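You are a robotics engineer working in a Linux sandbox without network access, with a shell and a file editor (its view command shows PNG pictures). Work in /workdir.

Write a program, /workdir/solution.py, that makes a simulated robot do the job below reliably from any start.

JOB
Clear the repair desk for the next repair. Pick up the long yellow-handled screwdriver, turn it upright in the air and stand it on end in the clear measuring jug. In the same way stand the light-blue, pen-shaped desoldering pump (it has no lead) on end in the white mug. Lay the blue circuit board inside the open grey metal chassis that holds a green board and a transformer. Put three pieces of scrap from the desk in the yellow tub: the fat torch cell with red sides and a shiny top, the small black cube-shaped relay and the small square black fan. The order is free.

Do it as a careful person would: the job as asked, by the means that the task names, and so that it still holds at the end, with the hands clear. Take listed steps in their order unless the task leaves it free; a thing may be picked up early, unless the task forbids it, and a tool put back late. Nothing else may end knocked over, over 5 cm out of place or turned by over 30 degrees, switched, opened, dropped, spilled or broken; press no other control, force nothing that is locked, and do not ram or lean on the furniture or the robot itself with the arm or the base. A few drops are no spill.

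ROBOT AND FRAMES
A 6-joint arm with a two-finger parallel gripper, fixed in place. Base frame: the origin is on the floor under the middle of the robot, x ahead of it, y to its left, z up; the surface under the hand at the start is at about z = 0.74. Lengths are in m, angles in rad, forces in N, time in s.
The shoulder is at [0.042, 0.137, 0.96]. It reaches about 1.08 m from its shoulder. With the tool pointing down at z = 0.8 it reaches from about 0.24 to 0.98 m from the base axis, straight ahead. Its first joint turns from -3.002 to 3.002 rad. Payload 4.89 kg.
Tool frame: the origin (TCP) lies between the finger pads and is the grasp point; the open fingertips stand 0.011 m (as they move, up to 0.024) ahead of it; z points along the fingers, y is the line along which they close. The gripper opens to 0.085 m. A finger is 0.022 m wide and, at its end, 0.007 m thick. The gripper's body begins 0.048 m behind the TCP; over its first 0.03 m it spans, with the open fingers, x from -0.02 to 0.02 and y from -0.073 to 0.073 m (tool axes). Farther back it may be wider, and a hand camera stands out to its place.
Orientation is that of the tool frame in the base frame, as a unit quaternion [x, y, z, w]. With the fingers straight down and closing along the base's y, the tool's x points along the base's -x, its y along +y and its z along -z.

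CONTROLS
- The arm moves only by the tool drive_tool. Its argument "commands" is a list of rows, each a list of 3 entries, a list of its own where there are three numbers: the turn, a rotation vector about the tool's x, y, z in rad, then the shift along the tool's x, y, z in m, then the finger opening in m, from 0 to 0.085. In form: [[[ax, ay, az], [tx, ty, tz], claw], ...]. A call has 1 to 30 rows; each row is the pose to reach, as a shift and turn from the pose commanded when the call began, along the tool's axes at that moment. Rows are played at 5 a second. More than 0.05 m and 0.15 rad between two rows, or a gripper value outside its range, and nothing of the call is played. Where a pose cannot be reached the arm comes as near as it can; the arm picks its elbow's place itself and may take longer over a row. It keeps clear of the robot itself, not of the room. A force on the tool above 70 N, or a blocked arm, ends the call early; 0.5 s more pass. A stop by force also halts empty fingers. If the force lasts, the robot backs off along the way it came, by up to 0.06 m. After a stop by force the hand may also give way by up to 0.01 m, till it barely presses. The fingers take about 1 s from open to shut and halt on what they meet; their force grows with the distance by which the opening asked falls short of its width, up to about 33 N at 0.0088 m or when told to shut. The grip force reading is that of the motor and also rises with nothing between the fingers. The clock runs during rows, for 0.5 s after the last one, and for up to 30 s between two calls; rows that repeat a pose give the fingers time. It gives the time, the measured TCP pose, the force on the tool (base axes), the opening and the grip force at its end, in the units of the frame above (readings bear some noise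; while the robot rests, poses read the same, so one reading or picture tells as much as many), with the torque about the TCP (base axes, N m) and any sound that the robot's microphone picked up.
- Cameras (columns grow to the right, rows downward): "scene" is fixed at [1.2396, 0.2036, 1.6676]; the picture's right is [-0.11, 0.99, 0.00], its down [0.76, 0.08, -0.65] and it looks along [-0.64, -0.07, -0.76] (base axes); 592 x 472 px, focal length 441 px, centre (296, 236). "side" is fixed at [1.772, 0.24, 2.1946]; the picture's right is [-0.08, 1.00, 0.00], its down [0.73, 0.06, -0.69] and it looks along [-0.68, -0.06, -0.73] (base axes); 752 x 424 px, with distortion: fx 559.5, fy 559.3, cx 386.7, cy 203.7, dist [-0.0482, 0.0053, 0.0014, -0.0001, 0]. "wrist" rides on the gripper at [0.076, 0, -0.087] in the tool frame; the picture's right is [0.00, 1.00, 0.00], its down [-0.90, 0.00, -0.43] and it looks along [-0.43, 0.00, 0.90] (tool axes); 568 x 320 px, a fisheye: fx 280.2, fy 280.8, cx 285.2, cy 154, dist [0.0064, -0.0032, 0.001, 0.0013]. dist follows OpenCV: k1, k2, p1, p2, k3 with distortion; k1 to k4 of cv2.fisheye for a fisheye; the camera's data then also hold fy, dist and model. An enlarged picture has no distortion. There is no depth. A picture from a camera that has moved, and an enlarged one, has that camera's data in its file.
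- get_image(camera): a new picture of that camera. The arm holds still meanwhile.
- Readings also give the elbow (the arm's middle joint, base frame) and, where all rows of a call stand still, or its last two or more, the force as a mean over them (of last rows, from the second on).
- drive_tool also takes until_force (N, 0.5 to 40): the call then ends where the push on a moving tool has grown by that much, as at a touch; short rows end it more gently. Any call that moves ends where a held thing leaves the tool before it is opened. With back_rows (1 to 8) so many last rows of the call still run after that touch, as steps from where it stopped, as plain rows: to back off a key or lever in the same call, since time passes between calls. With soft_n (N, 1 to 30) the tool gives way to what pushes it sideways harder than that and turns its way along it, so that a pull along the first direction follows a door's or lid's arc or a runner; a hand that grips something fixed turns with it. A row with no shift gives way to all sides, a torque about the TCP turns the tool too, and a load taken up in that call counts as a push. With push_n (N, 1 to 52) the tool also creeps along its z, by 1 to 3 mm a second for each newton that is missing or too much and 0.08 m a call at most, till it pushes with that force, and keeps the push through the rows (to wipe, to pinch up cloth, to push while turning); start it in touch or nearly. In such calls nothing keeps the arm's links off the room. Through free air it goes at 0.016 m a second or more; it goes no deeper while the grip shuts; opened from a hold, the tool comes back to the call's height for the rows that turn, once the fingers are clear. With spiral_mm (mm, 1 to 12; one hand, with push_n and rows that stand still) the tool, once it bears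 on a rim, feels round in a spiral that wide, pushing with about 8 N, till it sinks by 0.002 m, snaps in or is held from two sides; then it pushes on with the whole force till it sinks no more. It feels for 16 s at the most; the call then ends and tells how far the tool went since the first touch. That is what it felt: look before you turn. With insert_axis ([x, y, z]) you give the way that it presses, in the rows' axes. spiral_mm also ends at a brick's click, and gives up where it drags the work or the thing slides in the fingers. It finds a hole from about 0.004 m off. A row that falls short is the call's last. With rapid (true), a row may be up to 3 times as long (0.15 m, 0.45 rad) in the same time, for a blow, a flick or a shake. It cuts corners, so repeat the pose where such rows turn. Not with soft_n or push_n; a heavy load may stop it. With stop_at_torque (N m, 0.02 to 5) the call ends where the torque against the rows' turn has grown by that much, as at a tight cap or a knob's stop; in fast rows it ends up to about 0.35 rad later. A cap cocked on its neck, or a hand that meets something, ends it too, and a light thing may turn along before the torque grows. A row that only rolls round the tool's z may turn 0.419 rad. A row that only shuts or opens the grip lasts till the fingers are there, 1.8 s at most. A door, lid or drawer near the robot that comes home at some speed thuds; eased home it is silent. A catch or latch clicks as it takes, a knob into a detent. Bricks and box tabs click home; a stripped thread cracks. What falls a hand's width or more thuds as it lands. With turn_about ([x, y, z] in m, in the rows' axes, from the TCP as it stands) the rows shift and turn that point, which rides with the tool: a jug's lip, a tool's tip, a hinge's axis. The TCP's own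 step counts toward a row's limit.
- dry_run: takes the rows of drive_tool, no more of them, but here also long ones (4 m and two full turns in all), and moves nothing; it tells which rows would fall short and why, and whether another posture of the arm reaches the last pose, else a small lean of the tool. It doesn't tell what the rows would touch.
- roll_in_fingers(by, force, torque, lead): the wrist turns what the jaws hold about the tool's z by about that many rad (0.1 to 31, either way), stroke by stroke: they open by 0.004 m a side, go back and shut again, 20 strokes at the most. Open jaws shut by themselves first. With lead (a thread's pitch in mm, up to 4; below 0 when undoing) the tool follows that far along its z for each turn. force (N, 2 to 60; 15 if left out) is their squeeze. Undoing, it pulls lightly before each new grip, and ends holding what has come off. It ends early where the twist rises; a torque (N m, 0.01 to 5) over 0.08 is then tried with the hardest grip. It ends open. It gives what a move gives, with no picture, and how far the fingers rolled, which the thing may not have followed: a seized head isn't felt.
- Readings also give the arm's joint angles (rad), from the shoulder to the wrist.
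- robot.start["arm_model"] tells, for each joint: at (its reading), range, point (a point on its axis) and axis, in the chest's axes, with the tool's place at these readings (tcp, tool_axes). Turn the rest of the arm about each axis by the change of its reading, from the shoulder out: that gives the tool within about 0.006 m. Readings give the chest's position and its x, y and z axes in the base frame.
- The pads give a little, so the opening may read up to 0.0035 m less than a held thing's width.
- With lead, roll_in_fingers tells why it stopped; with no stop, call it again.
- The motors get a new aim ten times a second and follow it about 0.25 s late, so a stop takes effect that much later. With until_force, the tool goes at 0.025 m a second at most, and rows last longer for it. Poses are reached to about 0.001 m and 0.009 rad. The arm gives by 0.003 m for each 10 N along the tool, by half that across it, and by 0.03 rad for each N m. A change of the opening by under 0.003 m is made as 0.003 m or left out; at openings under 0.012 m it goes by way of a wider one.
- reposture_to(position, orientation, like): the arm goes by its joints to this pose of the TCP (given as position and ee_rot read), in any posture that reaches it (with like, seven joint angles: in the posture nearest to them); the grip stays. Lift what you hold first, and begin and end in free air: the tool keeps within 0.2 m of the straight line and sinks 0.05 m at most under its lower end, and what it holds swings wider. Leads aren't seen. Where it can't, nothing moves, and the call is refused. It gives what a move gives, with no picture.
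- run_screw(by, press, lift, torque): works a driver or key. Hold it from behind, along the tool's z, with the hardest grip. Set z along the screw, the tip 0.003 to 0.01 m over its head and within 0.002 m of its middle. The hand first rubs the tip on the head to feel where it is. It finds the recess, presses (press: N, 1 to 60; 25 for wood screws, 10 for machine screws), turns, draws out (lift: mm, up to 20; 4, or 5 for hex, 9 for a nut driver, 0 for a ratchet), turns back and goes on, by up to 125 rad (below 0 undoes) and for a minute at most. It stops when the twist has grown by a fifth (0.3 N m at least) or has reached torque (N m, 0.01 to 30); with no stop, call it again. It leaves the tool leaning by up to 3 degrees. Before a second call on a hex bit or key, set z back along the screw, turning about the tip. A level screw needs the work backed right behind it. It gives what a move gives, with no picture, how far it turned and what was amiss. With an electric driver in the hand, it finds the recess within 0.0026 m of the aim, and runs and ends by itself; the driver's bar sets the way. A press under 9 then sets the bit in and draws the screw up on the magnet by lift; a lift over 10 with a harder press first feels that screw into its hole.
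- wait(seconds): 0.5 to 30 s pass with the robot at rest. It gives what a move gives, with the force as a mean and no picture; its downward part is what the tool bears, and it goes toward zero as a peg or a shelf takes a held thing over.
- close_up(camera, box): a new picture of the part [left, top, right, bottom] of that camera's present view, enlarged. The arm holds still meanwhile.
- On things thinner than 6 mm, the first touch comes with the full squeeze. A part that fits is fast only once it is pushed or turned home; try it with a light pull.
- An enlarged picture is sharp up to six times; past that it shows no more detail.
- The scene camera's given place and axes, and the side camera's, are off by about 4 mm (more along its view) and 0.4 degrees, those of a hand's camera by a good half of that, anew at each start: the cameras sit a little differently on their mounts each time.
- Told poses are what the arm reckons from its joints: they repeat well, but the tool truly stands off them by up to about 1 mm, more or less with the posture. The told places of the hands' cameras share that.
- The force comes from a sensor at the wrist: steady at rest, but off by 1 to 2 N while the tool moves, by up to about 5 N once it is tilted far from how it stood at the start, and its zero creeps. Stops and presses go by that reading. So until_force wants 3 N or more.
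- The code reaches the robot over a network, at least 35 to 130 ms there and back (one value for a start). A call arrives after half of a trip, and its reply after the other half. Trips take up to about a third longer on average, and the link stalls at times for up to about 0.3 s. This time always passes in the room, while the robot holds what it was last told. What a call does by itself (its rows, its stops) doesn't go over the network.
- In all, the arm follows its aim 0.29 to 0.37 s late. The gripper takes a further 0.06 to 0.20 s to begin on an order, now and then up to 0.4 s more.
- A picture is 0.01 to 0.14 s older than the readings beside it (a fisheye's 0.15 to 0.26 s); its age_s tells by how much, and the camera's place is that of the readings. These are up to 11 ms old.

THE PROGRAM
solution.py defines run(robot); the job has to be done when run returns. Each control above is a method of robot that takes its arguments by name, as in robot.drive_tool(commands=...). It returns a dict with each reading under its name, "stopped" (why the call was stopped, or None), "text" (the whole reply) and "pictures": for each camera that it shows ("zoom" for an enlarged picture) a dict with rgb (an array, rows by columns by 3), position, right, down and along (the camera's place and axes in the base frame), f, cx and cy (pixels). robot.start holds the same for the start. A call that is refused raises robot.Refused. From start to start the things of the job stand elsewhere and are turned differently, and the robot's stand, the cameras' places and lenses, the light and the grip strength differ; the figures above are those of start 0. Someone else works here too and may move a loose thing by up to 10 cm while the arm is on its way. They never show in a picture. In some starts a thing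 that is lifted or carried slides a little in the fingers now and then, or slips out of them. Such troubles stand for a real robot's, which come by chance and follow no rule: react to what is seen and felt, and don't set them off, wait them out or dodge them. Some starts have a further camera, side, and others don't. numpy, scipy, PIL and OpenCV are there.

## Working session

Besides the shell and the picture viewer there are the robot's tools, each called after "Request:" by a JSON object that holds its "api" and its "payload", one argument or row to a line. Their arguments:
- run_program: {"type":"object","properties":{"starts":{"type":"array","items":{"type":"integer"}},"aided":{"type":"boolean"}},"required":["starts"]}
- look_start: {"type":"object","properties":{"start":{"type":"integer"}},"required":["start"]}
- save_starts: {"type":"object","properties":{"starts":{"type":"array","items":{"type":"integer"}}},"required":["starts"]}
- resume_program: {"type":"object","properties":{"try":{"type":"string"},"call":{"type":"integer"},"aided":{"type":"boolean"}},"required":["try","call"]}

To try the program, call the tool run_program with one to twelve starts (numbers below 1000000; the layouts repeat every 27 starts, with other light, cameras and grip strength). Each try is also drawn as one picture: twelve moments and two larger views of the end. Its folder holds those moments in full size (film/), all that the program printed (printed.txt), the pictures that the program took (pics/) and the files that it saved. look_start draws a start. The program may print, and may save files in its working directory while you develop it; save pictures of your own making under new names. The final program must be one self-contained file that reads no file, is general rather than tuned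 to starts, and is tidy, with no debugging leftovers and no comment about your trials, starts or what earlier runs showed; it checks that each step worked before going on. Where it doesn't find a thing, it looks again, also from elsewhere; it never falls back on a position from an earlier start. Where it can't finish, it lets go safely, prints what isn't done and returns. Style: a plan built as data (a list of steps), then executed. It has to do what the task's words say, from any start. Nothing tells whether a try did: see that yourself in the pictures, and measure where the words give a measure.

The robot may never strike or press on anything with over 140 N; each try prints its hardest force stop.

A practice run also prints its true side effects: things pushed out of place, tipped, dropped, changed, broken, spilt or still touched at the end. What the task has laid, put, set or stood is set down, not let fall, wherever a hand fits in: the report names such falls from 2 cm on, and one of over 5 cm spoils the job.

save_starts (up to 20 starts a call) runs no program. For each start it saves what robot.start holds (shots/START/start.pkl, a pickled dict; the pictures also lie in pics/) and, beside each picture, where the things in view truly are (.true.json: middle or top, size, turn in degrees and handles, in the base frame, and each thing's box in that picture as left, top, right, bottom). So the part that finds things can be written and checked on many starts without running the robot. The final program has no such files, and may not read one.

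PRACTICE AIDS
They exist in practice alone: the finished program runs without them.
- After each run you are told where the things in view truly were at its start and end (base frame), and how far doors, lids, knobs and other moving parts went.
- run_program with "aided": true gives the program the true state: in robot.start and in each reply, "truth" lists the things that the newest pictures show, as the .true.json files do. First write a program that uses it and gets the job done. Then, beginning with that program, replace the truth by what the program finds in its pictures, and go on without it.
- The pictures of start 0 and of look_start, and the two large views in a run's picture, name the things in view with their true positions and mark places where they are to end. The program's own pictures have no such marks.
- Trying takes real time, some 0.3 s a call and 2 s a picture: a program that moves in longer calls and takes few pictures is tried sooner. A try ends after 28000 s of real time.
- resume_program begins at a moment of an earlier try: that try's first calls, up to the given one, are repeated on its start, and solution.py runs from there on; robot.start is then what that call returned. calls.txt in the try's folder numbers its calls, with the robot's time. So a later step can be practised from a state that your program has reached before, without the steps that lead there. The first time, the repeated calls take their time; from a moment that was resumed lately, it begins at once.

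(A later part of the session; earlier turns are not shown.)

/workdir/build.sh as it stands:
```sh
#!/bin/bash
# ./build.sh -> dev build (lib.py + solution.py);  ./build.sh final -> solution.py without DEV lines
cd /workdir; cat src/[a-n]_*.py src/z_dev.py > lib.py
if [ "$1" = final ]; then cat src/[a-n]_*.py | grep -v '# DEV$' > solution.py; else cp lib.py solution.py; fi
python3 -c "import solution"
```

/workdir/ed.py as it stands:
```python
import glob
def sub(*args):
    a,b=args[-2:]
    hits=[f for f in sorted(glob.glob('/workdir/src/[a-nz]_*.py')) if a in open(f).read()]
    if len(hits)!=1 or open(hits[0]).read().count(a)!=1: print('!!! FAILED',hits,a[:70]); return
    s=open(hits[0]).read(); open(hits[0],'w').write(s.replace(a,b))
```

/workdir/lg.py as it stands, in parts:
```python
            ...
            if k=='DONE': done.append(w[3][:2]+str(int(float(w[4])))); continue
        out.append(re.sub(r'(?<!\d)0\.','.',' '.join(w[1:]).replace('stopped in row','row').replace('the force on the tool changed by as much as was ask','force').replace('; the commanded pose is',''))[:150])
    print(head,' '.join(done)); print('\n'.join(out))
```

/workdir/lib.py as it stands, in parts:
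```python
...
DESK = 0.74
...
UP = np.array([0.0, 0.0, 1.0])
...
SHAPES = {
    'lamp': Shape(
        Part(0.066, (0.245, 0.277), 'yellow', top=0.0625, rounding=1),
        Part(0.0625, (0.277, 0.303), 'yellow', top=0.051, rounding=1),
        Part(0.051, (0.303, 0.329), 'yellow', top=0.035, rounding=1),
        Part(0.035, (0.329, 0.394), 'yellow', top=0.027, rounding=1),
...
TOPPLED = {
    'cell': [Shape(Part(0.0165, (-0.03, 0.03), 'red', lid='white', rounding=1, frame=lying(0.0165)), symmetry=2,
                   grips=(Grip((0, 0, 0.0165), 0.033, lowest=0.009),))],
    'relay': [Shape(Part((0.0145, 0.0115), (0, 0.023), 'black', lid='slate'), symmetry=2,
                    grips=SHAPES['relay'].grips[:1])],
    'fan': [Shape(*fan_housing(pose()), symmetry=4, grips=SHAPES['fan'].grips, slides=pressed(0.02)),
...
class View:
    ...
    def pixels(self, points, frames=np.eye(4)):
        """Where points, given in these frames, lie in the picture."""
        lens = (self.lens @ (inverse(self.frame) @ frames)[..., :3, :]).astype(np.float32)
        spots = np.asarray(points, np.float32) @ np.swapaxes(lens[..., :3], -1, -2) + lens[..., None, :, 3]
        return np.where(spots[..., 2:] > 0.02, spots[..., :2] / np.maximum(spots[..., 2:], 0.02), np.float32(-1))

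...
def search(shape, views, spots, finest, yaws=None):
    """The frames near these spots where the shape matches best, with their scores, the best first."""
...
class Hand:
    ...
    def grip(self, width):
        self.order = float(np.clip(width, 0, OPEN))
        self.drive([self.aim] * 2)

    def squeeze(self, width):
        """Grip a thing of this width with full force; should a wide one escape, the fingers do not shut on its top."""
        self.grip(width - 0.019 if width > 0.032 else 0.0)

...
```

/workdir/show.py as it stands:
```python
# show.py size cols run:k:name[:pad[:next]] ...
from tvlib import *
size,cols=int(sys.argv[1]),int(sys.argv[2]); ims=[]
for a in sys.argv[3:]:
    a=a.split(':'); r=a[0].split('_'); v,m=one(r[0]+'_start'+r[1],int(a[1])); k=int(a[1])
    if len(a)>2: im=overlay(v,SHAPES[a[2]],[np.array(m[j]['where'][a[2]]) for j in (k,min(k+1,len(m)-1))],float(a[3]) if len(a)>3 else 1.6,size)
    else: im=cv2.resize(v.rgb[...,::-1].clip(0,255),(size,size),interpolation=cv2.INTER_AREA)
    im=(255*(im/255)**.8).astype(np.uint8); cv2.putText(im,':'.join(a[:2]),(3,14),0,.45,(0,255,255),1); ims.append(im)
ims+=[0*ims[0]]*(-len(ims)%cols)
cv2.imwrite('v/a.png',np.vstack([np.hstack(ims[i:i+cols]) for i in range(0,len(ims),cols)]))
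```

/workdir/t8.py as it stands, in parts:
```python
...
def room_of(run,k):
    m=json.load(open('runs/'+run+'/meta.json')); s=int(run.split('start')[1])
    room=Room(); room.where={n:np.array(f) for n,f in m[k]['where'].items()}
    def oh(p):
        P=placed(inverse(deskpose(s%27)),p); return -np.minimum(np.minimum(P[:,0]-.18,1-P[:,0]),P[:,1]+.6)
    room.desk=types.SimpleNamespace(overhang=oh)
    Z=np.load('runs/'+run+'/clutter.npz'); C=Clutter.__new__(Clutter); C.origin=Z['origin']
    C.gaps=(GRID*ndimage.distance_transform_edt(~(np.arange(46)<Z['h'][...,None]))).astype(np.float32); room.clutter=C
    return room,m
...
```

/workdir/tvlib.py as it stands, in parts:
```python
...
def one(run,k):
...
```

```bash
cd /workdir && awk '{sub(/^[0-9]+ /,"")} 1' runs/041_start1097/log.txt | sed 's/stopped in //; s/; the commanded pose is//; s/0\./\./g' | grep -v ' track .* \.[5-9][0-9]*$' | sed -n '16,88p' | cut -c1-125; python show.py 380 4 041_1097:22 041_1097:26 041_1097:27 041_1097:29 041_1097:30:chassis 041_1097:31:chassis 041_1097:67 041_1097:68
```

```text
#16 near chassis 1 [[[.417 .030] .657]]
#17 near board 1 [[[.643 .582] .681]]
#17   grasp [.247 .000 -.969] .082 .189 .978
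#20 shut board .054 [-1.000 .000 5.8] 33.6
#21 load board [.740 -.105 -1.192] [.030 -.006 -.008] .489 .427 .054
#21 placing 1.320 [.063 -.051 .007] [.018 .056 .998] .004 [.226 .057 -.973]
#21 stop 99.1 row 7: the held thing left the tool  [.200 1.100 .000] [.707 .497 .969] .040
#21 SETBACK 10.7 the board slipped out of the fingers
#22 near chassis 1 [[[.417 .030] .616]]
#23 near board 1 [[[.695 .523] .707]]
#23   grasp [.247 .000 -.969] .085 .179 1.136
#26 shut board .054 [-1.200 1.200 5.1] 2.0
#26 SETBACK 128.7 the board slipped out of the fingers
#27 near chassis 1 [[[.417 .031] .453]]
#28 near chassis 2 [[[.417 .031] .388]]
#29 near chassis 3 [[[.416 .030] .360]]
#45 cand chassis [[[.416 .030] .508]]
#46 near chassis 1 [[[.417 .029] .404]]
#47 near chassis 2 [[[.417 .030] .425]]
#48 near chassis 3 [[[.416 .030] .392]]
#48 SETBACK 195.8 the chassis is not to be found
#49 near tub 1 [[[.754 .306] .342] [[.916 .237] .301]]
#50 near tub 2 [[[.753 .309] .406]]
#51 near tub 3 [[[.753 .309] .380] [[.732 .310] .314]]
#67 cand tub [[[.752 .310] .595]]
#67 stop 25.6 row 17: the held thing left the tool [-1.000 -.300 -.700] [.511 .515 1.069] .050
#68 near tub 1 [[[.752 .309] .792]]
#69 near fan 1 [[[.887 .564] .626]]
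#69   grasp [-.365 -.070 -.928] .083 .615 2.019
#72 shut fan .060 [-.100 -1.000 .400] 33.8
#73 load fan [-.142 -.075 .524] [.009 -.007 .002] .570 .563 .060
#73 placing 2.071 [.007 -.003 .033] [-.246 .014 .969] .002 [-.127 -.053 -.990]
#74 load fan [-.164 -.135 .249] [.013 -.010 .008] .566 .554 .060
#74 down -.002 [-.500 -.200 -.600]
#76 done? fan .646 [.010 -.003 .002] [.009 -.007 1.000]
#76 DONE fan 304.3
#77 near tub 1 [[[.752 .312] .700]]
#78 near cell 1 [[[.181 .390] .672]]
#78   grasp [-.000 .000 -1.000] .057 .096 1.521
#81 shut cell .033 [-.800 .200 -.300] 33.9
#82 load cell [-.587 -.609 1.130] [-.008 -.006 -.012] .633 .601 .033
#82 placing 1.544 [.024 .009 .025] [-.002 .054 .999] .014 [-.048 .024 -.999]
#83 load cell [-1.437 -.018 1.428] [.002 -.001 .001] .566 .538 .033
#83 stop 349.4 row 23: the force on the tool changed by as much as was ask [.400 .100 .100] [.729 .321 .821] .033
#83 down -.001 [.400 .100 .100]
#85 done? cell .584 [.025 .009 .022] [.004 .003 1.000]
#85 DONE cell 353.9
#86 near tub 1 [[[.753 .311] .699]]
#87 near relay 1 [[[.885 .433] .764]]
#87   grasp [-.475 -.140 -.869] .053 1.883 1.612
#90 shut relay .032 [-.600 -.700 1.900] 33.7
#91 load relay [-1.829 .469 2.569] [.031 .001 -.033] .745 .665 .031
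#91 placing 1.425 [-.014 -.016 .026] [.204 .268 .941] .010 [-.221 .103 -.970]
#91 stop 388.2 row 7: the held thing left the tool  [-.500 -.900 -.900] [.841 .437 .955] .000
#91 SETBACK 389.7 the relay slipped out of the fingers
#92 near tub 1 [[[.754 .310] .689]]
#93 near relay 1 [[[.859 .439] .847]]
#93   grasp [-.247 .070 -.967] .046 .729 1.744
#96 shut relay .022 [-.900 .800 -.400] 34.0
#97 load relay [-1.894 .062 1.745] [-.028 .009 .040] .572 .434 .022
#97 placing 1.855 [-.017 -.013 .031] [.014 -.026 1.000] .004 [-.241 .058 -.969]
#98 load relay [.624 .323 1.171] [.012 .000 .000] .603 .437 .022
#98 down -.004 [-.400 -.400 -.800]
#100 done? relay .795 [-.014 -.012 .026] [.878 .024 .478]
#100 DONE relay 441.1
#101 near jug 1 [[[.569 .453] .597]]
#102 near screwdriver 1 [[[.146 .358] .854]]
#102   grasp [.717 .000 -.697] .047 .138 .132
#105 shut screwdriver .024 [-2.800 -.500 -.500] 34.4
#107 load screwdriver [.075 -.006 -.217] [-.000 .003 -.002] .759 .750 .024
#107 placing .138 [.010 .003 .105] [-1.000 .000 -.000] .012 [-.695 -.001 -.719]
#109 load screwdriver [.179 .868 -.340] [-.008 -.035 -.012] .639 .550 .024
#109 placing .024 [.010 .002 .105] [-1.000 .000 -.000] .012 [-.670 .001 -.743]
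```

View /workdir/v/a.png

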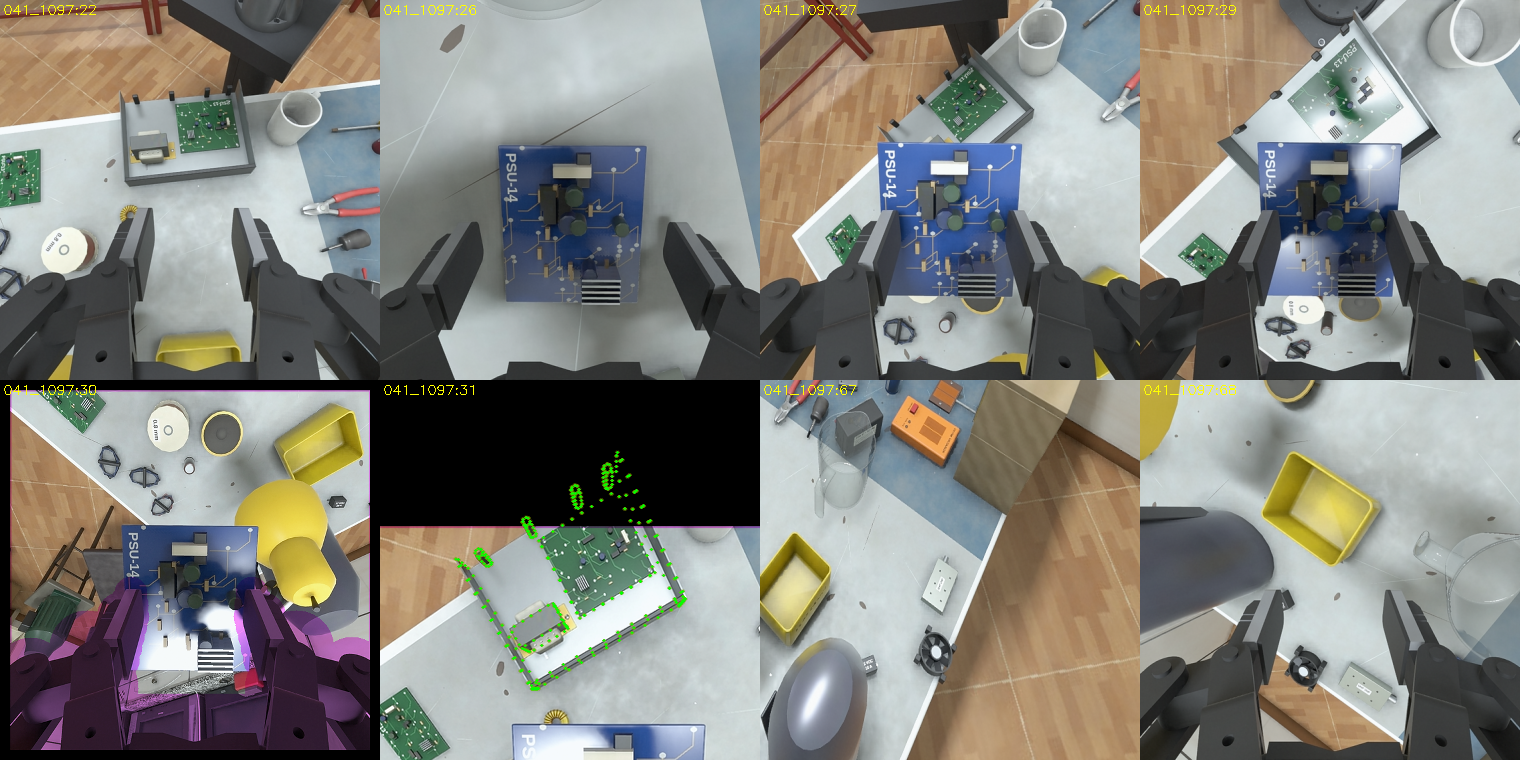

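```bash
cd /workdir && cat > /tmp/e1.py <<'EOF'
from ed import sub
sub('''                hand.squeeze(grasp.width)
''','''                hand.grip(0)
''')
sub('''    def squeeze(self, width):
        """Grip a thing of this width with full force; should a wide one escape, the fingers do not shut on its top."""
        self.grip(width - 0.019 if width > 0.032 else 0.0)

''','')
sub("            if self.load and self.width < self.order + 0.007:","            if self.load and self.width < 0.008:")
sub('''            found.append((propped, mark - 0.06, shape))
        found.sort(key=itemgetter(1), reverse=True)
''','''            found.append((propped, mark - 0.06, shape))
        found.sort(key=lambda match: match[1] + 0.05 * (match[2] is SHAPES[name]), reverse=True)
''')
EOF
PYTHONPATH=. python /tmp/e1.py && ./build.sh; cat > tup.py <<'EOF'
# after each slip: scores of upright and toppled shapes in the first near view
from t8 import *
ims=[]
for run in sorted(glob.glob('runs/0[2-4]*')):
    if not os.path.exists(run+'/log.txt') or not os.path.exists(run+'/clutter.npz'): continue
    L=open(run+'/log.txt').read().split('\n')
    for i,l in enumerate(L):
        g=re.search(r'SETBACK \S+ the (board|relay|fan|cell) slipped',l)
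        if not g: continue
        n=g.group(1); nx=[re.search(r'#(\d+) near %s \d \[\[\[(\S+) (\S+)\] (\S+?)\]'%n,x) for x in L[i:i+8]]; nx=[x for x in nx if x and float(x.group(4))>.4]
        if not nx: continue
        k=int(nx[0].group(1)); v,m=one(run,k); spot=np.array([float(nx[0].group(2)),float(nx[0].group(3)),DESK])
        ms=[(search(s,[v],[spot],.0012) or [(0,0)])[0][1] for s in [SHAPES[n]]+TOPPLED[n]]
        if max(ms[1:])>ms[0]:
            c=v.pixels([spot+.01*UP])[0]; im=cv2.getRectSubPix(np.ascontiguousarray(v.raw[...,::-1]),(130,130),(float(c[0]),float(c[1]))); im=cv2.resize(im,(170,170))
            cv2.putText(im,' '.join('%d'%(100*x) for x in ms),(2,14),0,.5,(0,0,255),2); ims.append(im)
ims+=[0*ims[0]]*(-len(ims)%8); cv2.imwrite('v/a.png',np.vstack([np.hstack(ims[i:i+8]) for i in range(0,len(ims),8)]))
EOF
python tup.py
```

```text
Traceback (most recent call last):
  File "/workdir/tup.py", line 5, in <module>
    if not os.path.exists(run+'/log.txt') or not os.path.exists(run+'/clutter.npz'): continue
           ^^
NameError: name 'os' is not defined. Did you forget to import 'os'?
```

View /workdir/v/a.png

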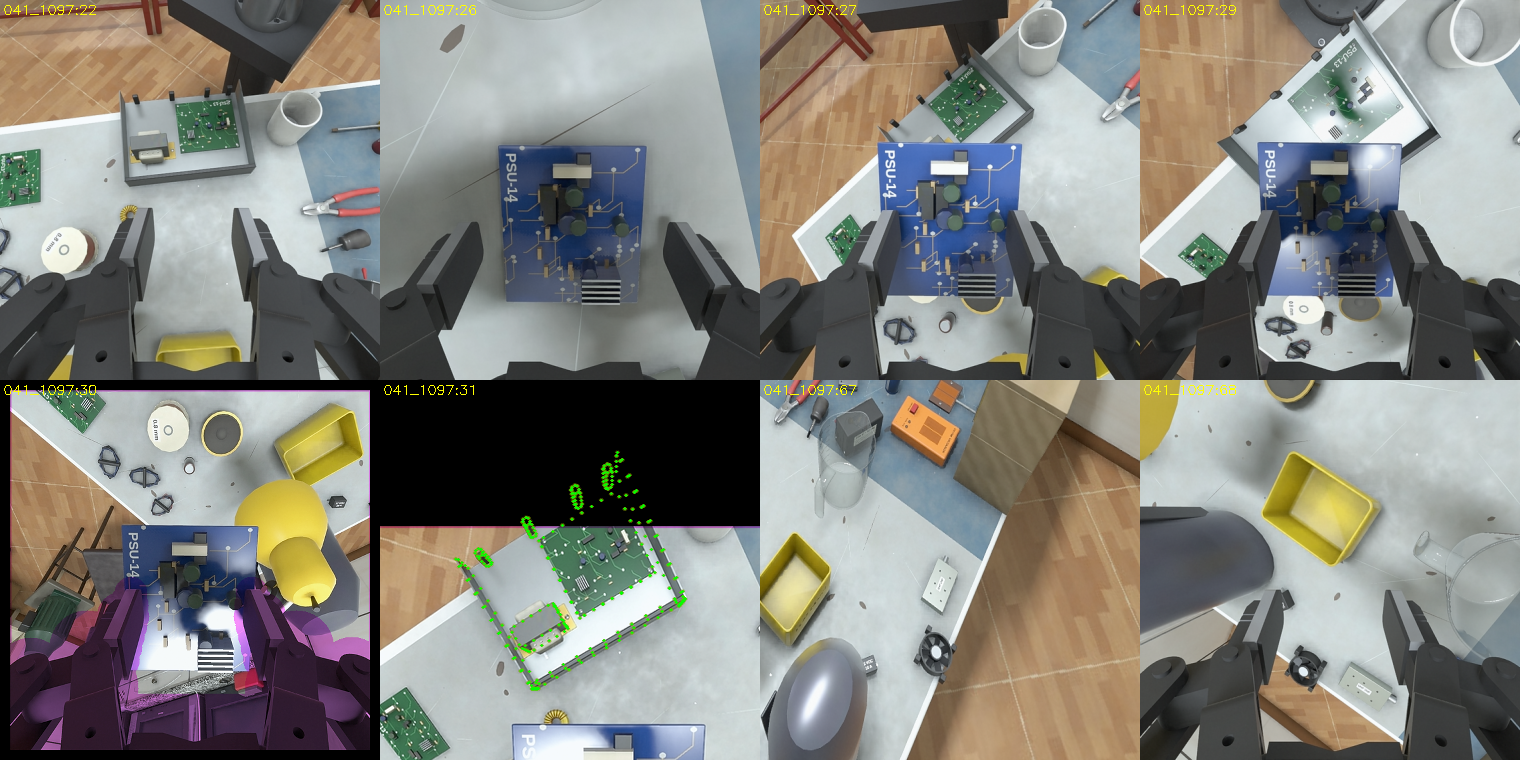

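```bash
cd /workdir && ls && cat build.sh && awk 'length>120 && !/# DEV$/' src/[a-n]_*.py | head; diff -r src bak/src_ctx9_2 | head -120
```

```text
bak
build.sh
cal1.pkl
cal1.py
cal2.py
cal3.pkl
cal3.py
cal4.py
carry.py
common.py
cs.py
deskframe.py
ed.py
falls.py
feas.py
fitdims.py
hull.py
inhand.py
lg.py
lib.py
mklean.sh
mkprobe.py
mont.py
o1.txt
o2.txt
pics
rods.py
rods2.py
runs
shots
show.py
solution.py
src
st.py
start0
summ.py
t1.py
t10.py
t11.py
t12.py
t13.py
t14.py
t15.py
t16.py
t17.py
t18.py
t19.py
t2.py
t20.py
t21.py
t3.py
t4.py
t5.py
t6.py
t7.py
t8.py
t9.py
tc.py
tc2.py
tc3.py
tcell.py
td.py
te.py
tm.py
tmem.py
tmp.py
tp.py
tp0.txt
tp1.txt
tp2.py
ts.py
ts0.txt
ts1.txt
tup.py
tv.py
tvlib.py
v
#!/bin/bash
# ./build.sh -> dev build (lib.py + solution.py);  ./build.sh final -> solution.py without DEV lines
cd /workdir; cat src/[a-n]_*.py src/z_dev.py > lib.py
if [ "$1" = final ]; then cat src/[a-n]_*.py | grep -v '# DEV$' > solution.py; else cp lib.py solution.py; fi
python3 -c "import solution"
diff -r src/j_look.py bak/src_ctx9_2/j_look.py
118c118
<         found.sort(key=lambda match: match[1] + 0.05 * (match[2] is SHAPES[name]), reverse=True)
---
>         found.sort(key=itemgetter(1), reverse=True)
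diff -r src/k_work.py bak/src_ctx9_2/k_work.py
55c55
<                 note('shut', name, hand.width, hand.reading['contact_force'], hand.reading['finger_force'])  # DEV
---
>                 note('shut', name, hand.width, hand.reading['contact_force'])  # DEV
151,159c151,157
<         over, settled = hand.aim, False
<         try:
<             short = hand.feel_towards(self.tool_for(step, placing.down, -placing.further)) - placing.further
<             note('down', short, hand.reading['contact_force'])  # DEV
<             settled = short < 0.012 and self.scout.track(step.into, [self.scout.wrist_view()], 0.018)
<             return short if settled else None
<         finally:
<             if not settled:
<                 hand.glide(over)
---
>         over = hand.aim
>         short = hand.feel_towards(self.tool_for(step, placing.down, -placing.further)) - placing.further
>         note('down', short, hand.reading['contact_force'])  # DEV
>         if short < 0.012 and self.scout.track(step.into, [self.scout.wrist_view()], 0.018):
>             return short
>         hand.glide(over)
>         return None
```

```bash
cd /workdir && cat tup.py
```

```text
# after each slip: scores of upright and toppled shapes in the first near view
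from t8 import *
ims=[]
for run in sorted(glob.glob('runs/0[2-4]*')):
    if not os.path.exists(run+'/log.txt') or not os.path.exists(run+'/clutter.npz'): continue
    L=open(run+'/log.txt').read().split('\n')
    for i,l in enumerate(L):
        g=re.search(r'SETBACK \S+ the (board|relay|fan|cell) slipped',l)
        if not g: continue
        n=g.group(1); nx=[re.search(r'#(\d+) near %s \d \[\[\[(\S+) (\S+)\] (\S+?)\]'%n,x) for x in L[i:i+8]]; nx=[x for x in nx if x and float(x.group(4))>.4]
        if not nx: continue
        k=int(nx[0].group(1)); v,m=one(run,k); spot=np.array([float(nx[0].group(2)),float(nx[0].group(3)),DESK])
        ms=[(search(s,[v],[spot],.0012) or [(0,0)])[0][1] for s in [SHAPES[n]]+TOPPLED[n]]
        if max(ms[1:])>ms[0]:
            c=v.pixels([spot+.01*UP])[0]; im=cv2.getRectSubPix(np.ascontiguousarray(v.raw[...,::-1]),(130,130),(float(c[0]),float(c[1]))); im=cv2.resize(im,(170,170))
            cv2.putText(im,' '.join('%d'%(100*x) for x in ms),(2,14),0,.5,(0,0,255),2); ims.append(im)
ims+=[0*ims[0]]*(-len(ims)%8); cv2.imwrite('v/a.png',np.vstack([np.hstack(ims[i:i+8]) for i in range(0,len(ims),8)]))
```

```bash
cd /workdir && sed -i 's/^from t8 import \*/import os, re, glob\nfrom t8 import */' tup.py && timeout 500 python3 tup.py; ls -la v/a.png
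```

```text
-rw-r--r-- 1 agent agent 314555 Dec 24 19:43 v/a.png
```

```bash
cd /workdir && cat src/k_work.py
```

```text
# ---------------------------------------------------------------- doing the job

NEAR_HOME = 0.036


class Worker:
    """Carries out the steps of the plan, checking each move by sight and touch."""

    def __init__(self, robot):
        self.room = Room()
        self.hand = Hand(robot, self.room)
        self.scout = Scout(self.hand, self.room)
        self.tried, self.taken_at = [], None

    def choose_grasp(self, step):
        """The best grasp with which the thing can also be set down in its place; None if there is none."""
        room, tried, best = self.room, [], (None, np.inf)
        frame = room.where[step.thing]

        def cost(grasp):
            tool = frame @ grasp.tool
            again = sum(alike(tool, other) for other in self.tried)
            return grasp.cost + 0.6 * again + 0.15 * joint_span(self.hand.joints, joints_for(tool))

        choices = [(cost(grasp), grasp) for grasp in grasps(room, step.thing, room.shapes[step.thing].grips)]
        for effort, grasp in sorted(choices, key=itemgetter(0)):
            held = inverse(grasp.tool)
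            kind = np.r_[held[:3, 2], 5 * held[:3, 3], 40 * grasp.width]
            if effort + 0.2 * len(tried) > best[1]:
                break
            if all(length(kind - other) > 0.22 for other in tried):
                tried.append(kind)
                placing = step.placing(room, held, grasp.width, joints_for(frame @ grasp.tool))
                note('  grasp', held[:3, 2], grasp.opening, effort, placing and placing.cost)  # DEV
                if placing:
                    best = min(best, (grasp, effort + max(placing.cost - 1.8, 0)), key=itemgetter(1))
        return best[0]

    @contextmanager
    def holding(self, name, grasp):
        """Bring the fingers round a thing, watching that it stays where it is, and shut them; back off afterwards."""
        hand, target = self.hand, self.room.where[name] @ grasp.tool
        self.tried.append(target)
        hand.grip(grasp.opening)
        hand.go(joints_for(target @ at(0, 0, -BACK_OFF)))
        try:
            for back in (0.03, 0.0, None):
                if not self.scout.track(name, [self.scout.wrist_view()]):
                    raise Setback(f'the {name} has been moved')
                if back is not None and hand.feel_towards(self.room.where[name] @ grasp.tool @ at(0, 0, -back)) > 0.007:
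                    raise Setback(f'the fingers met something on the way to the {name}')
            if grasp.width:
                hand.grip(0)
                note('shut', name, hand.width, hand.reading['contact_force'], hand.reading['finger_force'])  # DEV
                if abs(hand.width - grasp.width) > 0.005 + 0.14 * grasp.width:
                    self.room.upset.add(name)
                    raise Setback(f'the fingers did not close on the {name}')
            yield
        finally:
            if not hand.load:
                hand.grip(grasp.opening)
            hand.glide(hand.aim @ at(0, 0, (target - hand.aim)[2, 3] / target[2, 2] - BACK_OFF), 0.01)

    def slide(self, name, targets, drawback, limit):
        """Slide a thing over the desk to the best of the targets; False if none is worth it."""
        hand, way = self.hand, best_slide(self.room, name, targets, drawback, limit)
        if way is None:
            return False
        grasp, motion, place = way
        note('SLIDE', name, limit, grasp.cost, (place - self.room.where[name])[:2, 3])  # DEV
        with self.holding(name, grasp):
            hand.glide(at(0, 0, 0.001 if grasp.width else -0.001) @ hand.aim)
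            hand.glide(hand.aim @ motion, 0.005, until_force=12.0)
            note('slid', hand.reading['contact_force'])  # DEV
            self.room.move(name, place)
        self.scout.inspect(name)
        return True

    def make_room(self, step, grasp):
        """Slide the container, the thing or what stands beside it, if the hand lacks room; True if that was done."""
        room = self.room
        taking, placing, effort = trouble(room, step.thing), trouble(room, step.into), grasp.cost if grasp else np.inf

        def drawback(moved, frame):
            return sum(trouble(room.supposing(moved, frame), name) for name in (step.thing, step.into))

        options = [(step.into, effort - 0.7)] * bool(placing > 2)
        options += [(step.thing, effort - 0.7)] * bool(effort > 2 and taking > 0.3)
        options += [(name, taking - 3.7) for name, frame in room.where.items()
                    if taking > 5 and room.shapes[name].floor and apart(frame, room.where[step.thing]) < 0.3]
        for moved, limit in options:
            ways = (36, (0.06, 0.09, 0.12, 0.15)) if room.shapes[moved].floor else (12, (0.045, 0.09), (0, -0.4, 0.4))
            if self.slide(moved, places_round(room.where[moved], *ways), partial(drawback, moved), limit + placing):
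                return True
        return False

    def push_back(self, name):
        """Slide a thing back to where it first stood, if it is no longer there."""
        where, home = self.room.where, self.room.at_first.get(name)
        if home is not None and apart(where[name], home) > NEAR_HOME:
            self.scout.inspect(name)
            targets = [home, *places_round(home, 12, (0.01, 0.02, 0.03))]
            self.slide(name, targets, lambda frame: 50 * apart(frame, home), np.inf)
            if apart(where[name], home) > NEAR_HOME:
                raise Setback(f'the {name} does not slide back')

    def pick_up(self, step):
        name = step.thing
        self.scout.inspect(step.into)
        for slides_left in (2, 1, 0):
            self.scout.inspect(name)
            grasp = self.choose_grasp(step)
            if not (slides_left and self.make_room(step, grasp)):
                break
        if grasp is None:
            raise Setback(f'the hand has no room to take the {name}')
        with self.holding(name, grasp):
            self.taken_at = self.hand.aim
            self.hand.take(name)

    def bring_over(self, step):
        """Carry the thing over its place, seeing how it sits in the hand and whether the container is still there."""
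        hand, room, scout, placing = self.hand, self.room, self.scout, None
        for _ in range(7):
            views = [scout.wrist_view()]
            if isinstance(step, Stand):
                solids = hand.carried() + [(room.shapes[step.into], room.where[step.into])] * bool(placing)
                views += scout.scene_views(np.concatenate([placed(frame, shape.corners) for shape, frame in solids]))
            planned, slid = hand.held, scout.fit_load(views)
            if placing and not scout.track(step.into, views):
                scout.inspect(step.into)
            elif placing and slid < 0.005:
                hand.held = pose(hand.held[:3, 3], planned[:3, :3])
                return placing
            placing = step.placing(room, hand.held, hand.width, hand.joints)
            if placing is None:
                break
            note('placing', placing.cost, placing.down[:3, 3], placing.down[2, :3], placing.further, self.tool_for(step, placing.down)[2, :3])  # DEV
            hand.go(joints_for(self.tool_for(step, placing.over)))
        raise Setback(f'the hand cannot bring the {step.thing} into the {step.into}')

    def tool_for(self, step, spot, higher=0.0):
        """The tool's pose that puts the held thing at this spot of its container."""
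        return at(0, 0, higher) @ self.room.where[step.into] @ spot @ inverse(self.hand.held)

    def lower(self, step, placing):
        """Lower the thing till it touches; returns its height over the planned place, or None if that went wrong."""
        hand = self.hand
        hand.glide(self.tool_for(step, placing.over))
        over, settled = hand.aim, False
        try:
            short = hand.feel_towards(self.tool_for(step, placing.down, -placing.further)) - placing.further
            note('down', short, hand.reading['contact_force'])  # DEV
            settled = short < 0.012 and self.scout.track(step.into, [self.scout.wrist_view()], 0.018)
            return short if settled else None
        finally:
            if not settled:
                hand.glide(over)

    def set_down(self, step):
        hand = self.hand
        for _ in range(3):
            placing = self.bring_over(step)
            short = self.lower(step, placing)
            if short is not None:
                break
            self.scout.inspect(step.into)
        else:
            raise Setback(f'the {step.thing} does not go into the {step.into}')
        if placing.leant is None:
            hand.let_go(step.play)
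            hand.glide(at(0, 0, 0.09) @ hand.aim, 0.01)
        else:
            hand.glide(self.tool_for(step, placing.leant, short + 0.001), 0.004)
            hand.let_go(step.play)
            hand.glide(hand.aim @ at(0, 0, -BACK_OFF), 0.01)

    def is_done(self, step):
        """Look, from up to three sides, whether the thing is in its container as the step asks."""
        room, scout = self.room, self.scout
        shape, box, frame = room.shapes[step.thing], room.shapes[step.into], room.where.get(step.into)
        if frame is None or step.thing not in room.where:
            return False
        if np.any(np.abs((inverse(frame) @ room.where[step.thing])[:2, 3]) > box.half[:2] + 0.01):
            return False
        views, poses = [scout.wrist_view()], step.resting_poses(room)
        poses = frame @ poses[step.fulfilled(room, poses)]
        while len(poses):
            if box.parts[0].wall:
                views[-1].without([(box, frame)], [(box.rim, frame)])
            judge = partial(score, shape, views[-1:], least_sight=0.5)
            marks = judge(poses, 0.002) - apart(poses, room.where[step.thing])
            found, mark = max((climb(judge, start, [0.002] * 3 + [0.04] * 3, shape.radius, 0.0012)
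                               for start in poses[np.argsort(-marks)[:4]]), key=itemgetter(1))
            note('done?', step.thing, mark, (inverse(frame) @ found)[:3, 3], found[2, :3])  # DEV
            if mark > SEEN + 0.04 and step.fulfilled(room, inverse(frame) @ found):
                room.where[step.thing], room.inside[step.thing] = found, step.into
                return True
            more = scout.look_at(step.thing, views) if len(views) < 3 else []
            if not more:
                break
            views += more
        return False

    def put_back(self):
        """Set the held thing down where it was taken or, failing that, right below the hand."""
        hand = self.hand
        with suppress(Setback):
            hand.go(joints_for(self.taken_at @ at(0, 0, -BACK_OFF)))
            hand.feel_towards(self.taken_at)
        for shape, frame in hand.carried():
            with suppress(Setback):
                hand.feel_towards(at(0, 0, DESK - placed(frame, shape.corners)[:, 2].min()) @ hand.aim)
                hand.let_go(0.006)
                hand.glide(hand.aim @ at(0, 0, -BACK_OFF))

    def attempt(self, step):
        """Try a step once; returns what went wrong, or None."""
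        try:
            if self.room.clutter is None:
                self.scout.survey()
                if len(self.room.where) < len(SHAPES):
                    self.scout.survey()
            if isinstance(step, PushBack):
                self.push_back(step.thing)
            elif step.thing not in self.room.inside and not self.is_done(step):
                self.pick_up(step)
                self.set_down(step)
                if not self.is_done(step):
                    raise Setback(f'the {step.thing} is not seen in the {step.into}')
                note('DONE', step.thing, self.hand.reading['t'])  # DEV
        except Setback as setback:
            note('SETBACK', self.hand.reading['t'], setback)  # DEV
            if self.hand.load:
                self.put_back()
            return setback
        return None

    def withdraw(self):
        with suppress(Setback):
            self.hand.go(joints_for(self.hand.rest))


PLAN = [
    Lay('board', 'chassis', level=6.0, firm=36.0),
    Lay('fan', 'tub', aside=1.5),
    Lay('cell', 'tub', level=10.0, aside=0.9),
    Lay('relay', 'tub'),
    PushBack('tub'),
    PushBack('jug'),
    PushBack('mug'),
    Stand('screwdriver', 'jug'),
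    Stand('pump', 'mug'),
]


def run(robot):
    variant(robot)  # DEV
    worker, setbacks = Worker(robot), {}
    for tries in (6, 3, 2):
        for step in PLAN:
            for _ in range(tries):
                setbacks[step] = worker.attempt(step)
                if setbacks[step] is None or isinstance(setbacks[step], Missing):
                    break
    worker.withdraw()
    worker.room.desk and worker.scout.scene_views(worker.room.desk.points[worker.room.desk.beyond < 0])  # DEV
    for step, setback in setbacks.items():
        if setback:
            print(f'Not done: {step} ({setback}).')
```

View /workdir/v/a.png

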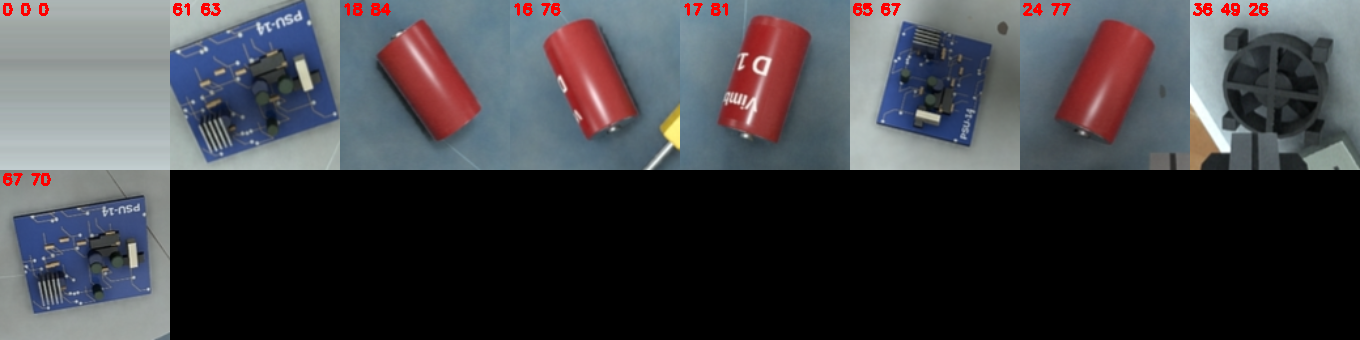

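```bash
cd /workdir && ./build.sh final && cp solution.py bak/final_2.py && cp -r src bak/src_ctx10_1 && wc -l solution.py && grep -n "DEV\|note(\|truth\|open(\|np.load\|np.save\|imwrite\|print(" solution.py; python3 -m pyflakes solution.py 2>/dev/null | head; free -m
```

```text
1834 solution.py
1834:            print(f'Not done: {step} ({setback}).')
               total        used        free      shared  buff/cache   available
Mem:            3984         417        3464          13         346        3567
Swap:              0           0           0
```

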